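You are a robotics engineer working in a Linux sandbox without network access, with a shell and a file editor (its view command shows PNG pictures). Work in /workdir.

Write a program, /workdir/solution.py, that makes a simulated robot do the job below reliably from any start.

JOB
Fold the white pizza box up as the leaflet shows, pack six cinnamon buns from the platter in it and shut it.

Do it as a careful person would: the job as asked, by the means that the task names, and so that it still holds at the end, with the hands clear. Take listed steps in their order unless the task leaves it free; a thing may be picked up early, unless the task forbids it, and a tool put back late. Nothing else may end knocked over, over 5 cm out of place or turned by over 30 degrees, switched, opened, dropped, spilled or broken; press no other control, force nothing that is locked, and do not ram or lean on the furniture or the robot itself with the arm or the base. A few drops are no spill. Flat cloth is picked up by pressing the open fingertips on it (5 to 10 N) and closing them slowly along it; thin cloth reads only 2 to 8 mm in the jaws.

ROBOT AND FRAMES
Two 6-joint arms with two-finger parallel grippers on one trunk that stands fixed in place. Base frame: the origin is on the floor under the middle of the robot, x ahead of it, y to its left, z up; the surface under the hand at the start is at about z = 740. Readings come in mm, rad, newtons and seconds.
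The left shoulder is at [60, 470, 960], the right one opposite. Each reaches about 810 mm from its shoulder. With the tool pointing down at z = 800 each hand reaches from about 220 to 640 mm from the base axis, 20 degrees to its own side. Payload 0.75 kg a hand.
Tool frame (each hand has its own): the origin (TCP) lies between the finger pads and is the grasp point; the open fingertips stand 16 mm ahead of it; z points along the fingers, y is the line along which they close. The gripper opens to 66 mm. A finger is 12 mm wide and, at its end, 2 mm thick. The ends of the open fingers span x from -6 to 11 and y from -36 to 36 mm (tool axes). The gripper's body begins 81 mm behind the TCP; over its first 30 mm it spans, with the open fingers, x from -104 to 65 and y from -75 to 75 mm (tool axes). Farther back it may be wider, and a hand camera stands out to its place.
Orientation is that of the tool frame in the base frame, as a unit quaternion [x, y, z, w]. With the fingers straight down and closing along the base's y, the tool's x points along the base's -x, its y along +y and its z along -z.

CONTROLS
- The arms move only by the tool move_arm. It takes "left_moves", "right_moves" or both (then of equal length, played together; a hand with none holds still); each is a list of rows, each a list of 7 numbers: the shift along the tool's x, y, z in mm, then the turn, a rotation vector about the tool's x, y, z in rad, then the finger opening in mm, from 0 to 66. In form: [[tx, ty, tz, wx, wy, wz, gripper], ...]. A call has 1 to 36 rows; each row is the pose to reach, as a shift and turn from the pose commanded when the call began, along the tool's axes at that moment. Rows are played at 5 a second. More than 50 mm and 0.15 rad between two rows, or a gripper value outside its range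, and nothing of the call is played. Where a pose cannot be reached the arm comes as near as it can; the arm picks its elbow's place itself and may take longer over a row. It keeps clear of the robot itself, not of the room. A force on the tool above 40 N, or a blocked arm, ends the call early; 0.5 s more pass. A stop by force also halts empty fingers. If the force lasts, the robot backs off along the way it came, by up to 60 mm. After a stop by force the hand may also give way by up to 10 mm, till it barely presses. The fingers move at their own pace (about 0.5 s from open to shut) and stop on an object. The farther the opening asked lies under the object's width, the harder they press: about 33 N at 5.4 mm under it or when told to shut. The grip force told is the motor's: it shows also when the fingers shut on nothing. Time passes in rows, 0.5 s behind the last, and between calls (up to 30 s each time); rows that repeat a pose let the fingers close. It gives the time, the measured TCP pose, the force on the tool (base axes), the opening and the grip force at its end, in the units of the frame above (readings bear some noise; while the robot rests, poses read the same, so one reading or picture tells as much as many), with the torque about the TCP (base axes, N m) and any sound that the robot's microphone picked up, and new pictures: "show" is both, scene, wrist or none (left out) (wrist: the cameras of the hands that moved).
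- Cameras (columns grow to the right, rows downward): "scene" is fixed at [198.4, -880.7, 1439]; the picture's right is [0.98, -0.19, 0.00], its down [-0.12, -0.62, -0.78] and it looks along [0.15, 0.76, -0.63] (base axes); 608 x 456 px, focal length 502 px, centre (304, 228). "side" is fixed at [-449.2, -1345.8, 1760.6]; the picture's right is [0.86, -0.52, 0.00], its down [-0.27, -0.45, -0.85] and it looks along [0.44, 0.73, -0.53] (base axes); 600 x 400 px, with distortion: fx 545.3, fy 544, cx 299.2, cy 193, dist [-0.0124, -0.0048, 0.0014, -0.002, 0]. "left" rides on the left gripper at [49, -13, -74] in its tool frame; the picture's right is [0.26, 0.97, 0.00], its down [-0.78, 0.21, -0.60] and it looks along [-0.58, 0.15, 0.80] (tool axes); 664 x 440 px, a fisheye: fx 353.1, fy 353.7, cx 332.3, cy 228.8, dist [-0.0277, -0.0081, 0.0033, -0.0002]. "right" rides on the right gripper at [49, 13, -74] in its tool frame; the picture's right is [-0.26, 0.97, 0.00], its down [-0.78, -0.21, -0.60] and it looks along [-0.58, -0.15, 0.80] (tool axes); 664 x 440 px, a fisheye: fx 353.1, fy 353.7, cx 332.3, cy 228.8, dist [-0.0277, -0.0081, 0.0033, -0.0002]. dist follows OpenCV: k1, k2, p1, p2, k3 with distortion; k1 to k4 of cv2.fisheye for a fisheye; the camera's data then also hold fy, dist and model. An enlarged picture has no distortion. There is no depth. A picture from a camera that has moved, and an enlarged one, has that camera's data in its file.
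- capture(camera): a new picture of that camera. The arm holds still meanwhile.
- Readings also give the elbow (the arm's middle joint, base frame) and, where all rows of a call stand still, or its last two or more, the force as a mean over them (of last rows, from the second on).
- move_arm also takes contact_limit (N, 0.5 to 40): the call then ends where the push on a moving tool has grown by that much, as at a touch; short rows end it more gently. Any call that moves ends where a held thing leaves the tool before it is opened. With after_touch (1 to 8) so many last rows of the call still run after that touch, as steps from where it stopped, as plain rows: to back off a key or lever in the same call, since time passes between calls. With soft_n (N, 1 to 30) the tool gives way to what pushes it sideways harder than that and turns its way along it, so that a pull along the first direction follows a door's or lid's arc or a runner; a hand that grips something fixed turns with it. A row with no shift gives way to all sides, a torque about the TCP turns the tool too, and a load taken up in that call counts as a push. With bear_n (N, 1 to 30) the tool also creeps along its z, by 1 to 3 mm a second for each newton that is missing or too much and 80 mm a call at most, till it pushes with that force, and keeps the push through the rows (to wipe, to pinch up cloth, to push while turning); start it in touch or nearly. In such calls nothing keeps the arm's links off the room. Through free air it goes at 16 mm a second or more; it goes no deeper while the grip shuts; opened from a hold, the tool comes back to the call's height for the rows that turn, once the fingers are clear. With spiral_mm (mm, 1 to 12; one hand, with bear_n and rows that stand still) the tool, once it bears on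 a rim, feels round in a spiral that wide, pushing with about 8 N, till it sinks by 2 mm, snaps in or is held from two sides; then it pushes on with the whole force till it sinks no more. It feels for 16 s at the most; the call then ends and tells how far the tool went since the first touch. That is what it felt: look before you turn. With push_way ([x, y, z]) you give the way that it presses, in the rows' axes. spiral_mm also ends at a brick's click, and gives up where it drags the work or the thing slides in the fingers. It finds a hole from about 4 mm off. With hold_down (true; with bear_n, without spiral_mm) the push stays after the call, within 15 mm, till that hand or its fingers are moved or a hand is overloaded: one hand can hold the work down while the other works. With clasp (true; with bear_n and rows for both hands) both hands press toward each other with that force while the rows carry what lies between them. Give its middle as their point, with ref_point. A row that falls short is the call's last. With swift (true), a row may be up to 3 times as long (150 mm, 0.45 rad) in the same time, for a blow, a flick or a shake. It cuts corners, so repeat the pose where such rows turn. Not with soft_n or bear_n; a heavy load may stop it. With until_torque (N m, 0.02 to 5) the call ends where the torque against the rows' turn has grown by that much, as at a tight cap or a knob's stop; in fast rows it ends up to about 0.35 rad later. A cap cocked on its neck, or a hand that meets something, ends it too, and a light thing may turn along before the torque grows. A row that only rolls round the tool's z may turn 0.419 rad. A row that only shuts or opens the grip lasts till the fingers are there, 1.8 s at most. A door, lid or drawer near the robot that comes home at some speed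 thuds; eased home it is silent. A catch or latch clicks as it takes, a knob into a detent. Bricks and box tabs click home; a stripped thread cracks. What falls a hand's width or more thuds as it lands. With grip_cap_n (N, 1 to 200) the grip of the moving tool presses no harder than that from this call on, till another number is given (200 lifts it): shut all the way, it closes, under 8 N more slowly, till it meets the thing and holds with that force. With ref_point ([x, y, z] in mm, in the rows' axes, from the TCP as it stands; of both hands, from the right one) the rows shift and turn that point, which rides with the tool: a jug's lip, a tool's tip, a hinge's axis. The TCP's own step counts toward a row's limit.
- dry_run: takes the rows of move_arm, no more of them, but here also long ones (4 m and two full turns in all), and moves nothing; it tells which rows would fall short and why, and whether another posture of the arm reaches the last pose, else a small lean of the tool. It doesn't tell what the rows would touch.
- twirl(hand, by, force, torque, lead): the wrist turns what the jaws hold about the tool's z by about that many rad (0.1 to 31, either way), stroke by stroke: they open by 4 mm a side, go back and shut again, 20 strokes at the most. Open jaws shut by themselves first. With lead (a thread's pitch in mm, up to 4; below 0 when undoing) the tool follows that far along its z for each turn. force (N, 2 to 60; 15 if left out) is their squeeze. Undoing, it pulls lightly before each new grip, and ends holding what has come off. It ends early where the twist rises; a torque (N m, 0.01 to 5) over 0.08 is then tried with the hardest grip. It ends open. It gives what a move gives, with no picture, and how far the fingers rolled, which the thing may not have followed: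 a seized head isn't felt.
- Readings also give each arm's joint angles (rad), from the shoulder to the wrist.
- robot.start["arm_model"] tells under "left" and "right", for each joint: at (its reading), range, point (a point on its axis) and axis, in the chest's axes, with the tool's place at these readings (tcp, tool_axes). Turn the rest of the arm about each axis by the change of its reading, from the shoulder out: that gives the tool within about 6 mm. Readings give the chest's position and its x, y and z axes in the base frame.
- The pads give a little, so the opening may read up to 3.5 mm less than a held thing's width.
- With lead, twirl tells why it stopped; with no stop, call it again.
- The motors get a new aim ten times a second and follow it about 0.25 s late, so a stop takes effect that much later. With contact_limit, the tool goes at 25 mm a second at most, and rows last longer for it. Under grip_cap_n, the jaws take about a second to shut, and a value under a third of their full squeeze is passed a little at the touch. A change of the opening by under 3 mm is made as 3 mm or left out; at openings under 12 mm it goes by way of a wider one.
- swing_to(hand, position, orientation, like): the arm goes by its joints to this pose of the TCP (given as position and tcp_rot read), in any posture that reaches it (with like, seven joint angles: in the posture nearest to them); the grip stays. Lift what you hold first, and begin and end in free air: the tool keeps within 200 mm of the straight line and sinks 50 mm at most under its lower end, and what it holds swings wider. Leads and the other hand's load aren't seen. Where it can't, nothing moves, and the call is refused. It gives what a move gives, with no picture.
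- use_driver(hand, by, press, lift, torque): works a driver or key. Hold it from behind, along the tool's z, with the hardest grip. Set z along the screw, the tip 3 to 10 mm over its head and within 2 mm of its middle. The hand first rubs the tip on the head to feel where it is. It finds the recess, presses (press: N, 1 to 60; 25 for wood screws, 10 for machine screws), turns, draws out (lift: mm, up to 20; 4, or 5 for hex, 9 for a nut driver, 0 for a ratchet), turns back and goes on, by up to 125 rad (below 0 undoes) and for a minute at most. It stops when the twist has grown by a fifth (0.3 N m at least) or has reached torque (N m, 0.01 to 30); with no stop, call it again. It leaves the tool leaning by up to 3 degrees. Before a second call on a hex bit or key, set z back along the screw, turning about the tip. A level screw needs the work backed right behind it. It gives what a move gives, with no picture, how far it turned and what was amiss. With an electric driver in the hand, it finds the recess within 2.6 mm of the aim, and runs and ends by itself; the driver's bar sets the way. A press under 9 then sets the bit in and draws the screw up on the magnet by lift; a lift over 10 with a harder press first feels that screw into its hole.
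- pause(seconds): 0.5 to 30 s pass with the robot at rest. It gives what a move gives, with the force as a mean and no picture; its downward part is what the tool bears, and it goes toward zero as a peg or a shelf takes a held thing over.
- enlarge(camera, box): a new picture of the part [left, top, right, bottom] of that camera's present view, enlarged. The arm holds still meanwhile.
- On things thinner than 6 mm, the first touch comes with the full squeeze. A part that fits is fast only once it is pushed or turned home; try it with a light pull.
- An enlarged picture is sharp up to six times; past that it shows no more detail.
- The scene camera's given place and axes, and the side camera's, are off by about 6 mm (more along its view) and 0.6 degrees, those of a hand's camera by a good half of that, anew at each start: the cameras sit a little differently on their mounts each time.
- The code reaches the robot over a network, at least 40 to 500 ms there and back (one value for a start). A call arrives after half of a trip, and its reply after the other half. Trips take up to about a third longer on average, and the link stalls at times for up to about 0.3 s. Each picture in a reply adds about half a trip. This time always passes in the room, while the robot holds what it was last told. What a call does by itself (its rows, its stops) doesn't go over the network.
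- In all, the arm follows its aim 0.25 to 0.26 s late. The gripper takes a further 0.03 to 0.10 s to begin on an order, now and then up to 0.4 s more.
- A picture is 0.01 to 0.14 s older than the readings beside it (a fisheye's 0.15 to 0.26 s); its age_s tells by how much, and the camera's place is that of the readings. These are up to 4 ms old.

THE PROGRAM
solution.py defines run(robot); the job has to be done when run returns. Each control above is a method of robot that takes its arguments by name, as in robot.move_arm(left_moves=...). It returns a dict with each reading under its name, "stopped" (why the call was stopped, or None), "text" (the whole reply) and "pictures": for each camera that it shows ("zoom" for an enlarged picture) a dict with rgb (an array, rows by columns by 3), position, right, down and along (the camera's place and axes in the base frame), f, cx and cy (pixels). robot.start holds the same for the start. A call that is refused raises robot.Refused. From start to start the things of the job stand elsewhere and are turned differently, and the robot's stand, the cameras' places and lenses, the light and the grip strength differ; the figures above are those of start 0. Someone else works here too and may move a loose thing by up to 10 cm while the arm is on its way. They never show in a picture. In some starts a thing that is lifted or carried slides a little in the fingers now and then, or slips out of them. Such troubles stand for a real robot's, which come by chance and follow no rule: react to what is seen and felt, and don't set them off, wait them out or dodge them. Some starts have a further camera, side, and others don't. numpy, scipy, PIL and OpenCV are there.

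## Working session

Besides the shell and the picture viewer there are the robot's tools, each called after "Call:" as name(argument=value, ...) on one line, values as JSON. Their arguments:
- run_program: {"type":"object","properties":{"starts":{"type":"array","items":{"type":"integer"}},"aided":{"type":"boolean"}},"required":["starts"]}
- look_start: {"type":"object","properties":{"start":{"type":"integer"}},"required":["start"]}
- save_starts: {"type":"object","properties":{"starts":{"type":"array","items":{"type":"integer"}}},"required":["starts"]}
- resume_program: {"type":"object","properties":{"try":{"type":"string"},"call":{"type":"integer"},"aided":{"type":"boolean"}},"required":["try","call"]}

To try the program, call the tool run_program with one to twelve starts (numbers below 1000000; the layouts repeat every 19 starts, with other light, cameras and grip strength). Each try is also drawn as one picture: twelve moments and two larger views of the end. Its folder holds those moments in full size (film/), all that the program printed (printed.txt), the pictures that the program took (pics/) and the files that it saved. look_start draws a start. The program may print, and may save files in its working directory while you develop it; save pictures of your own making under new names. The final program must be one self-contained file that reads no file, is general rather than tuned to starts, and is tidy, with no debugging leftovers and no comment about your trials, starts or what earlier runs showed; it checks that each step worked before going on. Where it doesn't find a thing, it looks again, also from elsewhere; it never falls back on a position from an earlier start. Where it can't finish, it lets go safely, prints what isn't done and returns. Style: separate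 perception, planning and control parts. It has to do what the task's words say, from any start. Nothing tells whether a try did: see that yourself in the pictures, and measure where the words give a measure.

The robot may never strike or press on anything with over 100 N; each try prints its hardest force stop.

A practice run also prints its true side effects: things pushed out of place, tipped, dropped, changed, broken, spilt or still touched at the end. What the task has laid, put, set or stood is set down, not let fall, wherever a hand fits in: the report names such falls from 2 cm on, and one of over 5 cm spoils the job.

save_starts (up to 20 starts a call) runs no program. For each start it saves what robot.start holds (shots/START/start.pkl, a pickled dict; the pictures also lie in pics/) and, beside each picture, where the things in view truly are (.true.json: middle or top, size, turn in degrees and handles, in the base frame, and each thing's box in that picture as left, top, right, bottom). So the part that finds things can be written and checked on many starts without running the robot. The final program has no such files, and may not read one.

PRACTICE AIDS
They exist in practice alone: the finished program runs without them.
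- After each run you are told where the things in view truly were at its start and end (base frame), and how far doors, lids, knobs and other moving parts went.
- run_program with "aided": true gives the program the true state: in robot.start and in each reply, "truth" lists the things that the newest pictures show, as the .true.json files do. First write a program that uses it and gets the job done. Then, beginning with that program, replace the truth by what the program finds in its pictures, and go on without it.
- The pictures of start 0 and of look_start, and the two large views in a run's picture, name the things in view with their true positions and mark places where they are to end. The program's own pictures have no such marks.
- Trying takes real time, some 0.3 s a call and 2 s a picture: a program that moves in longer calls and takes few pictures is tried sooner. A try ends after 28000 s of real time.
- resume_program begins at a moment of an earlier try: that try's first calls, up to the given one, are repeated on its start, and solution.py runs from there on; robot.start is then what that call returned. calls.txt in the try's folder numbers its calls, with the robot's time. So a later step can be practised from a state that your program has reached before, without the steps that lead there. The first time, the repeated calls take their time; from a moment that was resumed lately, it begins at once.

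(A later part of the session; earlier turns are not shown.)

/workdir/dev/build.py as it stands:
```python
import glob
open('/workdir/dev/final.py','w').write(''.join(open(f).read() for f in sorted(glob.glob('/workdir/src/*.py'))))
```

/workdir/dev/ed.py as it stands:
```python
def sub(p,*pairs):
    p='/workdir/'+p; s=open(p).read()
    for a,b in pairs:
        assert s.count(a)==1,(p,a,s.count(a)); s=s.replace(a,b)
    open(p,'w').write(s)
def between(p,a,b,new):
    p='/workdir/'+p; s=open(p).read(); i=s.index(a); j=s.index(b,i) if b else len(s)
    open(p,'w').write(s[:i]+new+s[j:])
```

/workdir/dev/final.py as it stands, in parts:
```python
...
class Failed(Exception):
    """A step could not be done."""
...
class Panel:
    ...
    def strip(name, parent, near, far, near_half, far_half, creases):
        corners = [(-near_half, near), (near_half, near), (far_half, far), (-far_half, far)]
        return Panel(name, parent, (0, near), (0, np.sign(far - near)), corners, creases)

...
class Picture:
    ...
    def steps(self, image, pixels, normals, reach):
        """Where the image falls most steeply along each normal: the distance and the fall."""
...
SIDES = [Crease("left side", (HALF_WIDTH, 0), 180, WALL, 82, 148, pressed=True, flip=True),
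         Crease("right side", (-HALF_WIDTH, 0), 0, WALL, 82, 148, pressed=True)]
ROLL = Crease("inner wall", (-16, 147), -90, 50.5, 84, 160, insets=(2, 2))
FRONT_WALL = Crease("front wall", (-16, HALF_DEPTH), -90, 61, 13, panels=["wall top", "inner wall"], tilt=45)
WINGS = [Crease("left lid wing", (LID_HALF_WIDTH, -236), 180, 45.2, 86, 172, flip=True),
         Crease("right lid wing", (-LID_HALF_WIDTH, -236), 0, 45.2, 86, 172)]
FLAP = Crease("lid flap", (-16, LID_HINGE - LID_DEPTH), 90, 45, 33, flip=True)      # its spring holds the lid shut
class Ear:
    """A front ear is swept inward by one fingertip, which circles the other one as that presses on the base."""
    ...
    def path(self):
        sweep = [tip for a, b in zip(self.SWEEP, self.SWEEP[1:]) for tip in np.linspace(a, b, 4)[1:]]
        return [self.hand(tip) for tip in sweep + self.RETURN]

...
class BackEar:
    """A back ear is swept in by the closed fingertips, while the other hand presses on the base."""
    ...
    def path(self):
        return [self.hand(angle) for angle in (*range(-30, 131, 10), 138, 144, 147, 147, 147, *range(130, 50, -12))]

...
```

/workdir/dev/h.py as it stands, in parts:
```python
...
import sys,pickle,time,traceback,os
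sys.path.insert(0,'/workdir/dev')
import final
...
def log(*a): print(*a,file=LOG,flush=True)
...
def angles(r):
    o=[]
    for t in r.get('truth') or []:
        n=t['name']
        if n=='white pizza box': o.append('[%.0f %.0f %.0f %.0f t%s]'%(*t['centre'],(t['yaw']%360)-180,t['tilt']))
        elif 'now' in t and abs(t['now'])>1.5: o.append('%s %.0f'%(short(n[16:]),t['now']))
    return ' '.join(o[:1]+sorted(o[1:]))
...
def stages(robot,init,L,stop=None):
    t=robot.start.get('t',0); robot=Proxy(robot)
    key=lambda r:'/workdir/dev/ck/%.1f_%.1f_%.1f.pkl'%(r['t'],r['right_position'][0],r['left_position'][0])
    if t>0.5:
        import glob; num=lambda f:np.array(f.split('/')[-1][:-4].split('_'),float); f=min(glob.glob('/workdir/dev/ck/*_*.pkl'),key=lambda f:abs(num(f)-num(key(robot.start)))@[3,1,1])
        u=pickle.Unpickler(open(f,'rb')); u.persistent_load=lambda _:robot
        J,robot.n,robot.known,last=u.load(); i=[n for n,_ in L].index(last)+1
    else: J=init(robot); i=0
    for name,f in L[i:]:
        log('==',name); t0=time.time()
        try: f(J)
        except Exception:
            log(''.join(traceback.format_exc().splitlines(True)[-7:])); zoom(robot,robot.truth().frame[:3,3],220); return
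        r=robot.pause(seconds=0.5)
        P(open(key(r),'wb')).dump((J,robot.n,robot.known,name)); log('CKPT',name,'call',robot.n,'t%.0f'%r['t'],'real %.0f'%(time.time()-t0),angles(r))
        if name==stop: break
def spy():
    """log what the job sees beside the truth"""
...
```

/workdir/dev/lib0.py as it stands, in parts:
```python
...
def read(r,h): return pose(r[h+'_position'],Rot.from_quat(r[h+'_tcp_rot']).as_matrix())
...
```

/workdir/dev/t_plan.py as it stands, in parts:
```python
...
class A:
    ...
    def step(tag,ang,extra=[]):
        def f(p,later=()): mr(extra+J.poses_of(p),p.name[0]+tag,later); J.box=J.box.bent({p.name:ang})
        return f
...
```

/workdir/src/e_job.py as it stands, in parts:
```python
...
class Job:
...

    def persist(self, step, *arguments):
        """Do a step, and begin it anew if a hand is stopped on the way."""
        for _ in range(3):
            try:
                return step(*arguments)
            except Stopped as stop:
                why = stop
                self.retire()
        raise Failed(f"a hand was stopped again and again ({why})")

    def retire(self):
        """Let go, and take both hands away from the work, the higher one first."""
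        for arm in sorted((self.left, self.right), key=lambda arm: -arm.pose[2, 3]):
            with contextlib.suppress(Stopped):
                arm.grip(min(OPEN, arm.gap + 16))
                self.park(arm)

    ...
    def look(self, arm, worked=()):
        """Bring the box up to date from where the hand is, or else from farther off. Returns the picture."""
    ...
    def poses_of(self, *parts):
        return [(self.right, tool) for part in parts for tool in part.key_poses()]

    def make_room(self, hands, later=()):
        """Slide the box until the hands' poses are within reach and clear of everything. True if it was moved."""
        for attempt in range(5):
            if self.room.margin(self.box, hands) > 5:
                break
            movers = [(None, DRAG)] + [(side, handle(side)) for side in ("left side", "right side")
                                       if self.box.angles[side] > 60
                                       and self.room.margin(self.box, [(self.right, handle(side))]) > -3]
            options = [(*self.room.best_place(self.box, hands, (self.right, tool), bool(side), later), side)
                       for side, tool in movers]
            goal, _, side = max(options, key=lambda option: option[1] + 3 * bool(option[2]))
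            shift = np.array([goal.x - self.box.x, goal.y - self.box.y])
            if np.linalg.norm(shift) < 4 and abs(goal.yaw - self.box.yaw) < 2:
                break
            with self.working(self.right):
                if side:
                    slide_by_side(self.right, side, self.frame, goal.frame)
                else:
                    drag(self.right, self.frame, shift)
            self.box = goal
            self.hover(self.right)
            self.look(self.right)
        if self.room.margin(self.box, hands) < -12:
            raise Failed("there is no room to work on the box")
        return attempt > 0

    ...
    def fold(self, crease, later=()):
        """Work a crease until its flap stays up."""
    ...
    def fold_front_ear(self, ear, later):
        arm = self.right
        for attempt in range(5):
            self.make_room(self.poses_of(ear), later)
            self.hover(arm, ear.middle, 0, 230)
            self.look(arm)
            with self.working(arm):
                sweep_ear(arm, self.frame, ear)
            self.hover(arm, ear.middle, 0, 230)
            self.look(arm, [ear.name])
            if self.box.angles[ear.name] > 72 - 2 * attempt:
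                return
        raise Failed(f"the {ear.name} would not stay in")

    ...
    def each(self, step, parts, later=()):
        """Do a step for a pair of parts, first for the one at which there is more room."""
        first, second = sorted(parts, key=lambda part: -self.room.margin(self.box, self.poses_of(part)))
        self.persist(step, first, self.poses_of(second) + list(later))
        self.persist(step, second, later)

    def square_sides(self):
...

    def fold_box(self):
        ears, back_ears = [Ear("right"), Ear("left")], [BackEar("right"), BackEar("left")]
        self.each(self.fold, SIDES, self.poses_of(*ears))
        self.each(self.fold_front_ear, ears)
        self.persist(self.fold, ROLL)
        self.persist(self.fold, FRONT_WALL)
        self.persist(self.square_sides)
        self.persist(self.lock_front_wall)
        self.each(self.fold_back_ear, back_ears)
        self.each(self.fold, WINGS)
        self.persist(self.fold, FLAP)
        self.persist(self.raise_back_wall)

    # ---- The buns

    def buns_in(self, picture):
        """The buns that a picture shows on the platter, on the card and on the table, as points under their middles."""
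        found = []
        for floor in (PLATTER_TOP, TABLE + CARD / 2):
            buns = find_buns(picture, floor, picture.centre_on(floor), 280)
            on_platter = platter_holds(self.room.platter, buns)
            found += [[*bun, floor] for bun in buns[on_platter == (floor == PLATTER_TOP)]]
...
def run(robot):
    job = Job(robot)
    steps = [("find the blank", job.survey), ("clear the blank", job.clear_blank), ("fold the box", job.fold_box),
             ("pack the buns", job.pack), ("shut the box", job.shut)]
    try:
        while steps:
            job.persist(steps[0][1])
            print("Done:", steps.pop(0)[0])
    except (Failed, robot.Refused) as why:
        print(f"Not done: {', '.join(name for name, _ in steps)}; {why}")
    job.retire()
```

Call:
resume_program(try="075_start12", call=844, aided=true)

```text
start 12: the program ran to its end; ended at 1864 s after 197 calls; force stops 0; side effects: none; picture: runs/077_start12/film.png
truly, at the start (base frame, mm): white pizza box middle [437.0, -230.0, 741.0], turned -178.0 degrees; cinnamon bun middle [392.0, 38.0, 762.0], turned 165.0 degrees; white pizza box inside top [437.0, -231.0, 743.0], turned -178.0 degrees; cinnamon bun middle [561.0, 63.0, 762.0], turned 73.0 degrees; cinnamon bun middle [477.0, 50.0, 762.0], turned -61.0 degrees; cinnamon bun middle [548.0, 146.0, 762.0], turned 6.0 degrees; cinnamon bun middle [380.0, 121.0, 762.0], turned 98.0 degrees; cinnamon bun middle [464.0, 133.0, 762.0], turned -128.0 degrees; white pizza box right front ear middle [305.0, -122.0, 741.0], turned to -0.0 degrees (shut 90.0, open 0.0); white pizza box right side middle [309.0, -234.0, 741.0], turned to 0.0 degrees (shut 90.0, open 0.0); white pizza box front wall middle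 [433.0, -116.0, 741.0], turned to -0.0 degrees (shut 90.0, open 0.0); white pizza box wall top middle [432.0, -86.0, 741.0], turned to -0.0 degrees (shut 90.0, open 0.0); white pizza box inner wall middle [431.0, -57.0, 741.0], turned to -0.0 degrees (shut 90.0, open 0.0); white pizza box right back ear middle [314.0, -347.0, 741.0], turned to 0.0 degrees (shut 90.0, open 0.0); white pizza box back wall middle [441.0, -343.0, 741.0], turned to -0.0 degrees (shut 90.0, open 0.0); platter middle [470.0, 92.0, 745.0], turned -82.0 degrees
truly, at the end (base frame, mm): white pizza box middle [315.0, -106.0, 741.0], turned -179.0 degrees; cinnamon bun middle [374.0, -140.0, 755.0], turned 132.0 degrees; white pizza box inside top [315.0, -108.0, 743.0], turned -179.0 degrees; cinnamon bun middle [261.0, -138.0, 755.0], turned 152.0 degrees; cinnamon bun middle [316.0, -142.0, 755.0], turned 173.0 degrees; cinnamon bun middle [371.0, -76.0, 755.0], turned -5.0 degrees; cinnamon bun middle [254.0, -80.0, 755.0], turned -136.0 degrees; cinnamon bun middle [311.0, -78.0, 755.0], turned 68.0 degrees; white pizza box wall top middle [314.0, -22.0, 795.0], turned to 83.6 degrees (shut 90.0, open 0.0); platter middle [470.0, 92.0, 745.0], turned -82.0 degrees; white pizza box front wall middle [314.0, -19.0, 768.0], turned to 89.5 degrees (shut 90.0, open 0.0); white pizza box inner wall middle [314.0, -26.0, 769.0], turned to 95.6 degrees (shut 90.0, open 0.0); white pizza box lid flap middle [314.0, -31.0, 771.0], turned to 86.9 degrees (shut 90.0, open 0.0); white pizza box back wall middle [316.0, -194.0, 768.0], turned to 87.7 degrees (shut 90.0, open 0.0); white pizza box right back ear middle [243.0, -190.0, 768.0], turned to 89.6 degrees (shut 90.0, open 0.0)
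truly, parts that move: white pizza box right front ear turns from 90 (shut) to 0 (open) degrees: -0 at the start, -0 to 90.1 on the way, 89.6 at the end; white pizza box right side turns from 90 (shut) to 0 (open) degrees: 0 at the start, 0 to 89.4 on the way, 89.4 at the end; white pizza box front wall turns from 90 (shut) to 0 (open) degrees: -0 at the start, -0 to 90.5 on the way, 89.5 at the end; white pizza box wall top turns from 90 (shut) to 0 (open) degrees: -0 at the start, -0 to 84.2 on the way, 83.6 at the end; white pizza box inner wall turns from 90 (shut) to 0 (open) degrees: -0 at the start, -0 to 95.6 on the way, 95.6 at the end; white pizza box right back ear turns from 90 (shut) to 0 (open) degrees: 0 at the start, 0 to 90 on the way, 89.6 at the end; white pizza box back wall turns from 90 (shut) to 0 (open) degrees: -0 at the start, -0 to 90.5 on the way, 87.7 at the end; white pizza box left side turns from 90 (shut) to 0 (open) degrees: 89 at the start, 89 to 89.4 on the way, 89.4 at the end
```

```bash
cd /workdir && dev/M 60 | grep -v '^  grip'
```

```text
runs/077_start12
== pack
packed
  moved None l t1588 e1,-1,0 F1,-4,0 g 54.0 0.1 [315 -101 741 0 t0] bw 26 lbe 87 rbe 86 
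packed 61,-38
  moved None l t1625 e0,-1,0 F-7,13,4 g 54.0 0.1 [314 -105 741 0 t0] bw 26 lbe 87 rbe 86 
packed -54,-33 61,-37
  moved None l t1658 e1,1,1 F-1,3,1 g 54.0 0.1 [314 -105 741 0 t0] bw 26 lbe 87 rbe 86 
packed -55,-33 61,-37 0,-35
  moved None l t1690 e0,1,-1 F3,-6,-0 g 53.6 0.4 [314 -105 741 0 t0] bw 26 lbe 87 
packed -55,-33 57,27 60,-37 1,-38
  buns 949 t1708 3/6 5,-7
  moved None l t1731 e-2,2,-4 F-5,9,3 g 54.0 0.1 [314 -105 741 0 t0] bw 26 rbe 86 
packed -60,25 -55,-33 57,27 61,-37 1,-38
  moved None l t1773 e-2,2,-2 F0,-0,1 g 54.4 0.0 [314 -105 741 0 t0] rbe 86 
packed -61,25 -55,-33 -3,27 58,27 61,-38 2,-39
CKPT pack call 998 t1785 real 264 [314 -105 741 0 t0] lf 44 rbe 86 
== shut
look 1004 r t1792 [314 -105 0] d3,-3,-0 z-0.0 a-0.0,0.0 wt 87/84  rlw 88/94
  swing_over None l t1799 e-0,0,-2 F-3,3,24 g 0.0 0.2 [314 -105 741 0 t0] lbe 87 rbe 86 
  bend_flap -88.346178882491 l t1819 e1,2,-3 F-4,10,5 g 0.0 0.1 [314 -106 741 0 t0] bw 88 l 62 lbe 90 lf 74 rbe 90 
  tuck True l t1827 e1,1,-1 F5,-7,-6 g 0.0 0.1 [315 -106 741 1 t0] bw 87 l 84 lbe 89 lf 92 rbe 89 
  press_home None l t1836 e-0,1,-1 F5,-7,-8 g 0.0 0.2 [315 -106 741 1 t0] l 93 lf 87 llw 88 
CKPT shut call 1034 t1852 real 91 [315 -106 741 1 t0] l 93 lf 87 rlw 94 
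== end
RETIRE
CKPT end call 1041 t1864 real 8 [315 -106 741 1 t0] bw 88 lf 87 rbe 90 
```

View /workdir/runs/077_start12/film.png

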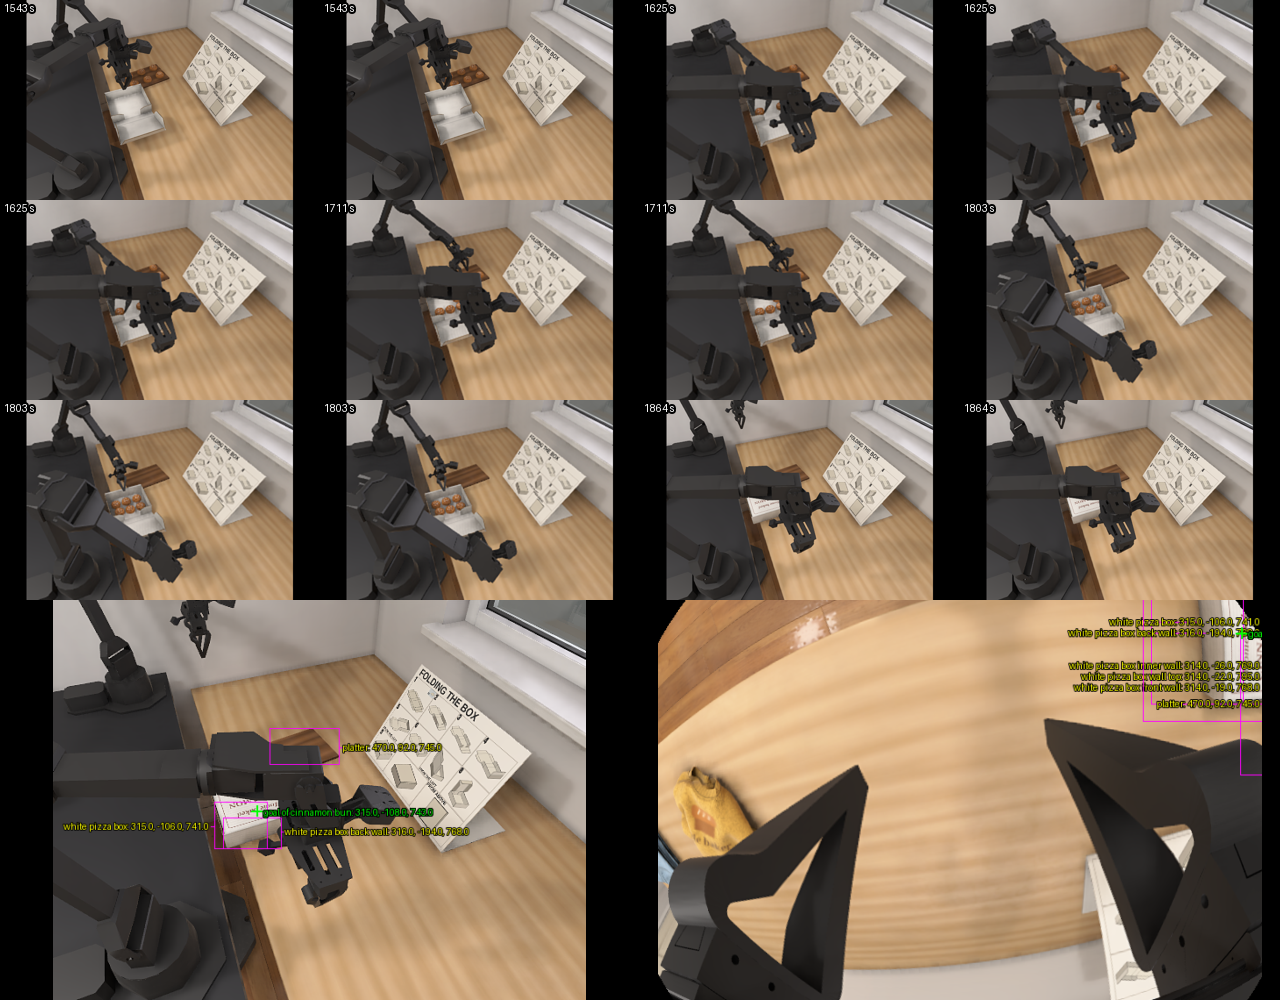

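```bash
cd /workdir && cat > /tmp/e.py <<'EOF'
import sys; sys.path.insert(0,'/workdir/dev')
from ed import *
between('src/e_job.py','    def fold_box(self):','    # ---- The buns','')
between('src/e_job.py','    def persist(','    def retire','''    def steps(self):
        ears, back_ears = [Ear("right"), Ear("left")], [BackEar("right"), BackEar("left")]
        return [("find the blank", self.survey),
                ("clear the blank", self.clear_blank),
                ("fold the sides up", lambda: self.each(self.fold, SIDES, self.poses_of(*ears))),
                ("turn the front ears in", lambda: self.each(self.fold_front_ear, ears)),
                ("crease the inner wall", lambda: self.fold(ROLL)),
                ("crease the front wall", lambda: self.fold(FRONT_WALL)),
                ("square the sides", self.square_sides),
                ("lock the front wall", self.lock_front_wall),
                ("turn the back ears in", lambda: self.each(self.fold_back_ear, back_ears)),
                ("fold the lid's wings", lambda: self.each(self.fold, WINGS)),
                ("fold the lid's flap", lambda: self.fold(FLAP)),
                ("raise the back wall", self.raise_back_wall),
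                ("pack the buns", self.pack),
                ("shut the lid", self.shut)]

    def persist(self, step):
        """Do a step, and begin it anew if a hand is stopped on the way."""
        for _ in range(3):
            try:
                return step()
            except Stopped as stop:
                why = stop
                self.retire()
        raise Failed(f"a hand was stopped again and again ({why})")

''')
sub('src/e_job.py',('''        self.persist(step, first, self.poses_of(second) + list(later))
        self.persist(step, second, later)
''','''        step(first, self.poses_of(second) + list(later))
        step(second, later)
'''),
('''    steps = [("find the blank", job.survey), ("clear the blank", job.clear_blank), ("fold the box", job.fold_box),
             ("pack the buns", job.pack), ("shut the box", job.shut)]
''','''    steps = job.steps()
'''),
('''        for attempt in range(5):
            self.make_room(self.poses_of(ear), later)
''','''        for attempt in range(6):
            if self.box.angles[ear.name] > 74 - 2 * attempt:
                return
            self.make_room(self.poses_of(ear), later)
'''),
('''            self.look(arm, [ear.name])
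            if self.box.angles[ear.name] > 72 - 2 * attempt:
                return
''','''            self.look(arm, [ear.name])
'''))
open('/workdir/dev/h.py','a').write('''
NAMES='survey clear sides ears roll fw square lock bears wings flap lid pack shut'.split()
def whole(robot,stop=None,pre={}):
    def one(J,k):
        if NAMES[k] in pre: pre[NAMES[k]](J)
        J.persist(J.steps()[k][1])
    stages(robot,Job,[(n,lambda J,k=k:one(J,k)) for k,n in enumerate(NAMES)]+[('end',Job.retire)],stop)
''')
sub('dev/h.py',("""'/workdir/dev/ck/%.1f_%.1f_%.1f.pkl'%(r['t'],r['right_position'][0],r['left_position'][0])""","""'/workdir/dev/ck/%.1f_%.1f_%.1f.pkl'%(r['t'],r['right_position'][0],r['left_position'][0])"""))
EOF
python3 /tmp/e.py && python3 dev/build.py && cat > solution.py <<'EOF'
import sys; sys.path.insert(0,'/workdir/dev')
from h import *
spy()
def run(robot): whole(robot)
EOF
cat > dev/S <<'EOF'
#!/usr/bin/env python3
import sys,glob,re
runs=[glob.glob('/workdir/runs/%03d_*'%int(a))[0] for a in sys.argv[1:]] or sorted(glob.glob('/workdir/runs/*'))[-1:]
for d in runs:
    L=open(d+'/log.txt').read().split('\n'); o=[]; n=0; ev=[]
    for l in L:
        if l.startswith('look') or l.startswith('  moved'): n+=1
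        if l.startswith('  .'):
            w=l.split(); ev.append(w[1]+w[2]+':'+('click' if 'click' in l else 'left' if 'left the tool' in l else 'thud' if 'thud' in l else w[4] if 'force' in l else ' '.join(w[8:12])))
        if 'LOST' in l or 'RETIRE' in l or 'TILT' in l or 'rezero' in l: ev.append(l.strip()[:28])
        if l.startswith('CKPT'): w=l.split(); o.append('%s@%s(%d%s)'%(w[1],w[3],n,''.join(' '+e for e in ev))); n=0; ev=[]; last=l
        if re.match(r'\S*(Failed|Error|Stopped|Refused)',l): o.append('\n   !! (%d) %s %s'%(n,' '.join(ev),l[:200]))
    print(d[14:],*o,'\n   ',[l for l in L if l][-1][:170])
EOF
chmod +x dev/S
```

```text
(no output)
```

Call:
run_program(starts=[3,0,8], aided=true)

```text
start 3: the program ran to its end; ended at 1489 s after 920 calls; force stops 3, the hardest at 40 N; side effects: none; picture: runs/078_start3/film.png
truly, at the start (base frame, mm): white pizza box middle [350.0, -173.0, 741.0], turned 168.0 degrees; cinnamon bun middle [358.0, 104.0, 762.0], turned -65.0 degrees; white pizza box inside top [350.0, -174.0, 743.0], turned 168.0 degrees; cinnamon bun middle [273.0, 98.0, 762.0], turned 161.0 degrees; cinnamon bun middle [437.0, 194.0, 762.0], turned 2.0 degrees; cinnamon bun middle [367.0, -80.0, 755.0], turned -19.0 degrees; cinnamon bun middle [443.0, 110.0, 762.0], turned 69.0 degrees; cinnamon bun middle [353.0, 188.0, 762.0], turned -132.0 degrees; platter middle [355.0, 146.0, 745.0], turned -86.0 degrees; white pizza box inner wall middle [387.0, -4.0, 741.0], turned to -0.0 degrees (shut 90.0, open 0.0); white pizza box front wall middle [374.0, -62.0, 741.0], turned to -0.0 degrees (shut 90.0, open 0.0); white pizza box wall top middle [380.0, -33.0, 741.0], turned to 0.0 degrees (shut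 90.0, open 0.0); white pizza box right side middle [225.0, -146.0, 741.0], turned to 0.0 degrees (shut 90.0, open 0.0); white pizza box right front ear middle [249.0, -36.0, 741.0], turned to 0.0 degrees (shut 90.0, open 0.0); white pizza box back wall middle [326.0, -283.0, 741.0], turned to -0.0 degrees (shut 90.0, open 0.0); white pizza box left side middle [475.0, -200.0, 741.0], turned to 0.0 degrees (shut 90.0, open 0.0)
truly, at the end (base frame, mm): white pizza box middle [322.0, -33.0, 741.0], turned -179.0 degrees; cinnamon bun middle [264.0, 187.0, 762.0], turned -74.0 degrees; white pizza box inside top [322.0, -35.0, 743.0], turned -179.0 degrees; cinnamon bun middle [273.0, 99.0, 762.0], turned 161.0 degrees; cinnamon bun middle [437.0, 194.0, 762.0], turned 2.0 degrees; cinnamon bun middle [443.0, 110.0, 762.0], turned 69.0 degrees; cinnamon bun middle [353.0, 188.0, 762.0], turned -132.0 degrees; cinnamon bun middle [358.0, 104.0, 762.0], turned -65.0 degrees; white pizza box wall top middle [321.0, 50.0, 795.0], turned to 80.6 degrees (shut 90.0, open 0.0); white pizza box inner wall middle [321.0, 46.0, 770.0], turned to 98.6 degrees (shut 90.0, open 0.0); white pizza box front wall middle [321.0, 54.0, 768.0], turned to 89.5 degrees (shut 90.0, open 0.0); white pizza box left side middle [424.0, -32.0, 768.0], turned to 88.8 degrees (shut 90.0, open 0.0); white pizza box left front ear middle [394.0, 51.0, 769.0], turned to 89.6 degrees (shut 90.0, open 0.0); white pizza box right front ear middle [248.0, 49.0, 769.0], turned to 89.6 degrees (shut 90.0, open 0.0); white pizza box right side middle [220.0, -34.0, 768.0], turned to 88.8 degrees (shut 90.0, open 0.0); white pizza box left back ear middle [396.0, -119.0, 769.0], turned to 83.3 degrees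 (shut 90.0, open 0.0)
truly, parts that move: white pizza box inner wall turns from 90 (shut) to 0 (open) degrees: -0 at the start, -0.1 to 151.7 on the way, 98.6 at the end; white pizza box front wall turns from 90 (shut) to 0 (open) degrees: -0 at the start, -0.1 to 93.5 on the way, 89.5 at the end; white pizza box wall top turns from 90 (shut) to 0 (open) degrees: 0 at the start, -0.6 to 80.8 on the way, 80.6 at the end; white pizza box right side turns from 90 (shut) to 0 (open) degrees: 0 at the start, 0 to 140 on the way, 88.8 at the end; white pizza box right front ear turns from 90 (shut) to 0 (open) degrees: 0 at the start, -11.7 to 103.9 on the way, 89.6 at the end; white pizza box back wall turns from 90 (shut) to 0 (open) degrees: -0 at the start, -0.3 to 0.7 on the way, -0 at the end; white pizza box left side turns from 90 (shut) to 0 (open) degrees: 0 at the start, 0 to 142.9 on the way, 88.8 at the end; white pizza box right back ear turns from 90 (shut) to 0 (open) degrees: 0 at the start, -11.9 to 84.2 on the way, 83.7 at the end

start 0: the program ran to its end; ended at 1900 s after 1108 calls; force stops 0; side effects: none; picture: runs/078_start0/film.png
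truly, at the start (base frame, mm): white pizza box middle [330.0, -150.0, 741.0], turned -173.0 degrees; cinnamon bun middle [463.0, 104.0, 762.0], turned 67.0 degrees; white pizza box inside top [330.0, -152.0, 743.0], turned -173.0 degrees; cinnamon bun middle [293.0, 98.0, 762.0], turned 159.0 degrees; cinnamon bun middle [290.0, 182.0, 762.0], turned 92.0 degrees; cinnamon bun middle [378.0, 101.0, 762.0], turned -67.0 degrees; cinnamon bun middle [375.0, 185.0, 762.0], turned -134.0 degrees; cinnamon bun middle [460.0, 187.0, 762.0], turned 0.0 degrees; platter middle [377.0, 143.0, 745.0], turned -88.0 degrees; white pizza box front wall middle [316.0, -38.0, 741.0], turned to -0.0 degrees (shut 90.0, open 0.0); white pizza box wall top middle [313.0, -8.0, 741.0], turned to -0.0 degrees (shut 90.0, open 0.0); white pizza box inner wall middle [309.0, 21.0, 741.0], turned to -0.0 degrees (shut 90.0, open 0.0); white pizza box right front ear middle [189.0, -54.0, 741.0], turned to -0.0 degrees (shut 90.0, open 0.0); white pizza box right side middle [203.0, -166.0, 741.0], turned to 0.0 degrees (shut 90.0, open 0.0); white pizza box left front ear middle [443.0, -23.0, 741.0], turned to -0.0 degrees (shut 90.0, open 0.0); white pizza box left side middle [457.0, -135.0, 741.0], turned to 0.0 degrees (shut 90.0, open 0.0)
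truly, at the end (base frame, mm): white pizza box middle [329.0, -91.0, 741.0], turned 177.0 degrees; cinnamon bun middle [387.0, -133.0, 755.0], turned 140.0 degrees; white pizza box inside top [328.0, -92.0, 743.0], turned 177.0 degrees; cinnamon bun middle [270.0, -125.0, 755.0], turned 174.0 degrees; cinnamon bun middle [327.0, -128.0, 755.0], turned -162.0 degrees; cinnamon bun middle [380.0, -59.0, 755.0], turned -34.0 degrees; cinnamon bun middle [274.0, -60.0, 755.0], turned -58.0 degrees; cinnamon bun middle [326.0, -68.0, 755.0], turned 60.0 degrees; platter middle [377.0, 143.0, 745.0], turned -88.0 degrees; white pizza box lid flap middle [321.0, -218.0, 958.0], turned to 50.4 degrees (shut 90.0, open 0.0); white pizza box lid middle [321.0, -223.0, 862.0], turned to 35.1 degrees (shut 90.0, open 0.0); white pizza box wall top middle [333.0, -7.0, 795.0], turned to 86.9 degrees (shut 90.0, open 0.0); white pizza box front wall middle [334.0, -4.0, 768.0], turned to 89.5 degrees (shut 90.0, open 0.0); white pizza box inner wall middle [333.0, -11.0, 769.0], turned to 92.3 degrees (shut 90.0, open 0.0); white pizza box left lid wing middle [420.0, -209.0, 868.0], turned to 85.8 degrees (shut 90.0, open 0.0); white pizza box right lid wing middle [224.0, -197.0, 868.0], turned to 87.4 degrees (shut 90.0, open 0.0)
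truly, parts that move: white pizza box front wall turns from 90 (shut) to 0 (open) degrees: -0 at the start, -0.1 to 93.1 on the way, 89.5 at the end; white pizza box wall top turns from 90 (shut) to 0 (open) degrees: -0 at the start, -0.5 to 88.7 on the way, 86.9 at the end; white pizza box inner wall turns from 90 (shut) to 0 (open) degrees: -0 at the start, -0 to 152.4 on the way, 92.3 at the end; white pizza box right front ear turns from 90 (shut) to 0 (open) degrees: -0 at the start, -9 to 101.8 on the way, 89.6 at the end; white pizza box right side turns from 90 (shut) to 0 (open) degrees: 0 at the start, 0 to 138.4 on the way, 89.1 at the end; white pizza box left front ear turns from 90 (shut) to 0 (open) degrees: -0 at the start, -10.7 to 107 on the way, 89.6 at the end; white pizza box left side turns from 90 (shut) to 0 (open) degrees: 0 at the start, 0 to 140 on the way, 89.1 at the end; white pizza box back wall turns from 90 (shut) to 0 (open) degrees: -0 at the start, -0.3 to 90.8 on the way, 86.1 at the end

start 8: the program ran to its end; ended at 2134 s after 1166 calls; force stops 3, the hardest at 49 N; side effects: none; picture: runs/078_start8/film.png
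truly, at the start (base frame, mm): white pizza box middle [447.0, -191.0, 741.0], turned 173.0 degrees; cinnamon bun middle [484.0, 141.0, 762.0], turned -148.0 degrees; white pizza box inside top [447.0, -193.0, 743.0], turned 173.0 degrees; cinnamon bun middle [551.0, 42.0, 762.0], turned 53.0 degrees; cinnamon bun middle [384.0, 76.0, 762.0], turned 145.0 degrees; cinnamon bun middle [401.0, 158.0, 762.0], turned 78.0 degrees; cinnamon bun middle [467.0, 59.0, 762.0], turned -81.0 degrees; cinnamon bun middle [567.0, 124.0, 762.0], turned -14.0 degrees; platter middle [476.0, 100.0, 745.0], turned -102.0 degrees; white pizza box right side middle [320.0, -175.0, 741.0], turned to 0.0 degrees (shut 90.0, open 0.0); white pizza box right front ear middle [334.0, -63.0, 741.0], turned to -0.0 degrees (shut 90.0, open 0.0); white pizza box right back ear middle [306.0, -287.0, 741.0], turned to 0.0 degrees (shut 90.0, open 0.0); white pizza box inner wall middle [469.0, -20.0, 741.0], turned to -0.0 degrees (shut 90.0, open 0.0); white pizza box front wall middle [461.0, -79.0, 741.0], turned to -0.0 degrees (shut 90.0, open 0.0); white pizza box wall top middle [465.0, -49.0, 741.0], turned to -0.0 degrees (shut 90.0, open 0.0); white pizza box back wall middle [433.0, -303.0, 741.0], turned to -0.0 degrees (shut 90.0, open 0.0)
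truly, at the end (base frame, mm): white pizza box middle [331.0, -79.0, 741.0], turned -180.0 degrees; cinnamon bun middle [392.0, -117.0, 755.0], turned 107.0 degrees; white pizza box inside top [331.0, -81.0, 743.0], turned -180.0 degrees; cinnamon bun middle [274.0, -119.0, 755.0], turned 90.0 degrees; cinnamon bun middle [334.0, -118.0, 755.0], turned -152.0 degrees; cinnamon bun middle [390.0, -51.0, 755.0], turned -81.0 degrees; cinnamon bun middle [272.0, -55.0, 755.0], turned -93.0 degrees; cinnamon bun middle [335.0, -54.0, 755.0], turned 51.0 degrees; white pizza box wall top middle [331.0, 4.0, 795.0], turned to 88.1 degrees (shut 90.0, open 0.0); white pizza box lid flap middle [332.0, -177.0, 949.0], turned to 78.6 degrees (shut 90.0, open 0.0); white pizza box front wall middle [331.0, 8.0, 768.0], turned to 89.5 degrees (shut 90.0, open 0.0); platter middle [476.0, 100.0, 745.0], turned -102.0 degrees; white pizza box right front ear middle [258.0, 4.0, 768.0], turned to 89.6 degrees (shut 90.0, open 0.0); white pizza box inner wall middle [331.0, 1.0, 769.0], turned to 91.1 degrees (shut 90.0, open 0.0); white pizza box lid middle [332.0, -200.0, 863.0], turned to 41.4 degrees (shut 90.0, open 0.0); white pizza box left front ear middle [403.0, 5.0, 768.0], turned to 89.6 degrees (shut 90.0, open 0.0)
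truly, parts that move: white pizza box right side turns from 90 (shut) to 0 (open) degrees: 0 at the start, 0 to 138.7 on the way, 89.1 at the end; white pizza box right front ear turns from 90 (shut) to 0 (open) degrees: -0 at the start, -8.5 to 98.9 on the way, 89.6 at the end; white pizza box right back ear turns from 90 (shut) to 0 (open) degrees: 0 at the start, -8.5 to 90 on the way, 89.4 at the end; white pizza box inner wall turns from 90 (shut) to 0 (open) degrees: -0 at the start, -0 to 153.4 on the way, 91.1 at the end; white pizza box front wall turns from 90 (shut) to 0 (open) degrees: -0 at the start, -0.1 to 92.4 on the way, 89.5 at the end; white pizza box wall top turns from 90 (shut) to 0 (open) degrees: -0 at the start, -0.4 to 89.7 on the way, 88.1 at the end; white pizza box back wall turns from 90 (shut) to 0 (open) degrees: -0 at the start, -0.3 to 90.5 on the way, 87.5 at the end; white pizza box right lid wing turns from 90 (shut) to 0 (open) degrees: 0 at the start, 0 to 164.9 on the way, 94.3 at the end
```

```bash
cd /workdir; dev/S 78 79 80
```

```text
Traceback (most recent call last):
  File "/workdir/dev/S", line 3, in <module>
    runs=[glob.glob('/workdir/runs/%03d_*'%int(a))[0] for a in sys.argv[1:]] or sorted(glob.glob('/workdir/runs/*'))[-1:]
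          ~~~~~~~~~~~~~~~~~~~~~~~~~~~~~~~~~~~~~~~~^^^
IndexError: list index out of range
```

```bash
cd /workdir && sed -i "s|runs=\[glob.glob('/workdir/runs/%03d_\*'%int(a))\[0\] for a in sys.argv\[1:\]\] or sorted(glob.glob('/workdir/runs/\*'))\[-1:\]|runs=sorted(glob.glob('/workdir/runs/%03d_*'%int(sys.argv[1] if sys.argv[1:] else sorted(glob.glob('/workdir/runs/*'))[-1][14:17])))|" dev/S && dev/S; cat > dev/G <<'EOF'
#!/bin/bash
# dev/G RUN_START STAGE [tail]: the log of one stage
d=$(ls -d /workdir/runs/$(printf %03d ${1%_*})_start${1#*_})
awk -v s="== $2" '$0==s{p=1;next} /^== /{p=0} p' $d/log.txt | sed -E 's/fw (89|90) //; s/iw 9[0-9] //; s/[lr]fe (89|90) //g; s/ wt 8[0-9]( |$)/ /; s/[lr]s (89|90) ?//g; s/wt [89][0-9]\/8[0-9]//; s/iw [89][0-9]\/9[0-9]//; s/ 741 / /; s/ t0\]/]/; s/ z-?0\.[0-9] a-?0\.[0-9],-?0\.[0-9]//' | grep -v '^ *[~^]*$' | grep -v '^  File\|^    [a-z]' | tail -n ${3:-60} | cut -c1-${4:-140}
EOF
chmod +x dev/G
```

```text
078_start0 survey@38(0) clear@45(0) sides@228(12 LOST 108r:left 132r:left 199r:left 222r:left rezero r 3,3,8) ears@277(3) roll@344(5 rezero r -0,5,6) fw@363(2) square@389(3) lock@667(4 rezero l 4,-5,12 450l:left 458l:left 463l:left 471l:left 482l:left 483r:left 484l:left rezero l -4,-4,19 rezero r -6,6,-2 596l:left 604l:left 612l:left 616l:left 620l:left 626l:left 655l:click rezero l -2,-8,20) bears@734(3) wings@853(11 rezero r -11,2,-16 rezero r -12,1,-16 rezero r -6,3,-6 rezero r -8,2,-10) flap@886(3) lid@924(1 rezero r -1,2,8 rezero r -0,-3,10) pack@1065(6) shut@1101(2) end@1108(0 RETIRE) 
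    CKPT end call 1108 t1900 real 8 [329 -91 741 -3 t0] fw 90 iw 92 l 35 lf 50 llw 86 rfe 90 wt 87
078_start3 survey@38(0) clear@70(1) sides@222(10 LOST 128r:F1,-2,2 139r:left 205r:left 215r:left 217r:left) ears@261(2 LOST) roll@325(5) fw@344(2) square@370(3) lock@671(8 rezero l 3,-4,10 458l:left 465l:left rezero r 6,-3,6 501r:F0,1,2 rezero r 2,1,12 rezero l -5,-4,17 585l:left 605l:left 606r:left 608l:left 616l:left 635r:F0,-1,1 652l:click rezero r 5,3,9 rezero l -3,-6,19 LOST LOST LOST) bears@729(7) wings@846(10 841r:left) flap@880(2) 
   !! (1) rezero l 2,-3,10 rezero r -3,-2,11 LOST LOST LOST LOST LOST LOST LOST final.Failed: the box was lost from sight 
       zoom [322 -33 741 1 t0] fw 90 iw 99 lbe 83 lfe 90 ls 89 rfe 90 rs 89 wt 81
078_start8 survey@38(0) clear@45(0) sides@214(12 114r:left 115r:left rezero r 4,1,11 127r:F1,-1,6 208r:left rezero r 2,-1,8) ears@272(4 LOST LOST LOST LOST LOST LOST LOST) roll@339(5) fw@357(2) square@374(2) lock@730(6 rezero l 3,-4,10 437l:left 440l:left 460l:left rezero l -3,-7,21 558l:left 570l:left 575l:left 579l:left 590l:left 607l:F4,-20,0 rezero r 2,3,15 rezero l 1,-1,11 674l:left 681l:left 690l:left 712l:click rezero l -3,-6,21 LOST LOST LOST) bears@788(3) wings@921(10 834r:F-0,-1,6 916r:left) flap@953(2) lid@983(1 rezero l 3,-4,11) pack@1123(6) shut@1159(3) end@1166(0 RETIRE) 
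    CKPT end call 1166 t2134 real 8 [331 -79 741 0 t0] fw 90 iw 91 l 41 lf 79 lfe 90 rfe 90 wt 88
```

```bash
cd /workdir && for r in 78_0 78_8; do dev/G $r flap 4; dev/G $r lid; dev/G $r shut; done; dev/G 78_3 flap 3; dev/G 78_3 lid; grep -h "CKPT bears\|CKPT wings" runs/078_start*/log.txt | cut -c1-150
```

```text
   down e0.8,-0.2,1.6 F24 h2.9,5.0
   top tilt 54 g 35 lf 98
look 885 r t1527 [380 -274 -4] d8,3,0 lf 46/48
CKPT flap call 886 t1529 real 83 [380 -274 742 -4] lbe 82 lf 48 llw 86 rbe 84 rlw 88
drag [-64.5 174.8]
slide left side [324. -96.] 0
   rezero r -1,2,8
   rezero r -0,-3,10
look 923 r t1596 [321 -92 0] d3,4,1 
CKPT lid call 924 t1598 real 83 [321 -92 0] lbe 82 
look 1071 r t1829 [322 -102 -3] d4,5,1 
  swing_over None l t1837 e1,-1,-2 F-2,5,20 g 0.0 5.4 [322 -102 -3] lbe 82 
  bend_flap -85.09650481758281 l t1856 e2,1,2 F-5,9,5 g 0.0 5.3 [324 -98 -2] bw 91 l 54 lbe 100 lf 91 rbe 100 
  tuck False l t1872 e2,0,1 F5,-6,-6 g 0.0 5.3 [330 -94 -3] bw 86 l 65 lbe 89 lf 51 rbe 89 
look 1100 r t1886 [329 -91 -3] d3,8,0 fw 93/90 l 93/35 lf 86/50
CKPT shut call 1101 t1888 real 98 [329 -91 -3] l 35 lf 50 rlw 87 
   down e-0.2,-0.6,0.4 F20 h1.1,3.5
   top tilt 54 g 35 lf 87
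look 952 r t1758 [422 -200 -2] d1,2,0 lf 44/45
CKPT flap call 953 t1761 real 82 [422 -200 742 -2] lbe 83 lf 45 llw 91 rbe 83 rlw 94
slide left side [324. -96.] 0
   rezero l 3,-4,11
look 982 r t1817 [329 -83 2] d-3,3,-0 
CKPT lid call 983 t1820 real 70 [329 -83 2] lbe 83 
look 1126 l t2054 [328 -84 2] d3,-11,-0  rs 83/89 ls 94/89
look 1129 r t2059 [328 -84 2] d-1,3,-0  rs 85/89
  swing_over None l t2068 e-0,1,-5 F-1,1,19 g 0.0 18.6 [328 -84 2] lbe 83 
  bend_flap -88.24548481943292 l t2088 e1,4,-2 F-6,14,7 g 0.0 19.1 [331 -83 1] bw 85 l 69 lbe 89 lf 87 rbe 89 
  tuck False l t2104 e1,-0,0 F5,-7,-6 g 0.0 19.7 [331 -80 0] bw 88 l 70 lbe 89 lf 79 rbe 89 
look 1158 r t2120 [331 -79 0] d-2,5,0  l 93/41 lf 86/79 rlw 89/94
CKPT shut call 1159 t2122 real 108 [331 -79 0] l 41 lf 79 rlw 94 
   top tilt 54 g 35 lf 86
look 879 r t1405 [415 -194 -1] d3,4,1 lf 41/42
CKPT flap call 880 t1407 real 91 [415 -194 742 -1] lbe 83 lf 42 llw 92 rbe 84 rlw 94
slide left side [324. -96.] 0
look 889 r t1424 [322 -98 -1] d2,3,1  
   rezero l 2,-3,10
   rezero r -3,-2,11
   LOST
   LOST
   LOST
   LOST
   LOST
   LOST
   LOST
final.Failed: the box was lost from sight
   zoom [322 -33 1] lbe 83 
CKPT bears call 734 t1254 real 140 [376 -123 742 1 t0] iw 94 lbe 82 ls 89 rbe 84 rs 89 wt 85
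CKPT wings call 853 t1468 real 272 [380 -279 742 -4 t0] lbe 82 llw 86 rbe 84 rlw 88
CKPT bears call 729 t1135 real 116 [387 -117 742 0 t0] lbe 83 ls 89 rbe 84 rfe 90 rs 89 wt 81
CKPT wings call 846 t1343 real 273 [417 -199 742 -1 t0] lbe 83 llw 92 rbe 84 rlw 94
CKPT bears call 788 t1427 real 139 [383 -115 742 1 t0] iw 91 lbe 83 ls 89 rbe 83 rfe 90 rs 89 wt 88
CKPT wings call 921 t1698 real 362 [423 -205 742 -1 t0] lbe 83 llw 91 rbe 83 rlw 94 rs 89
```

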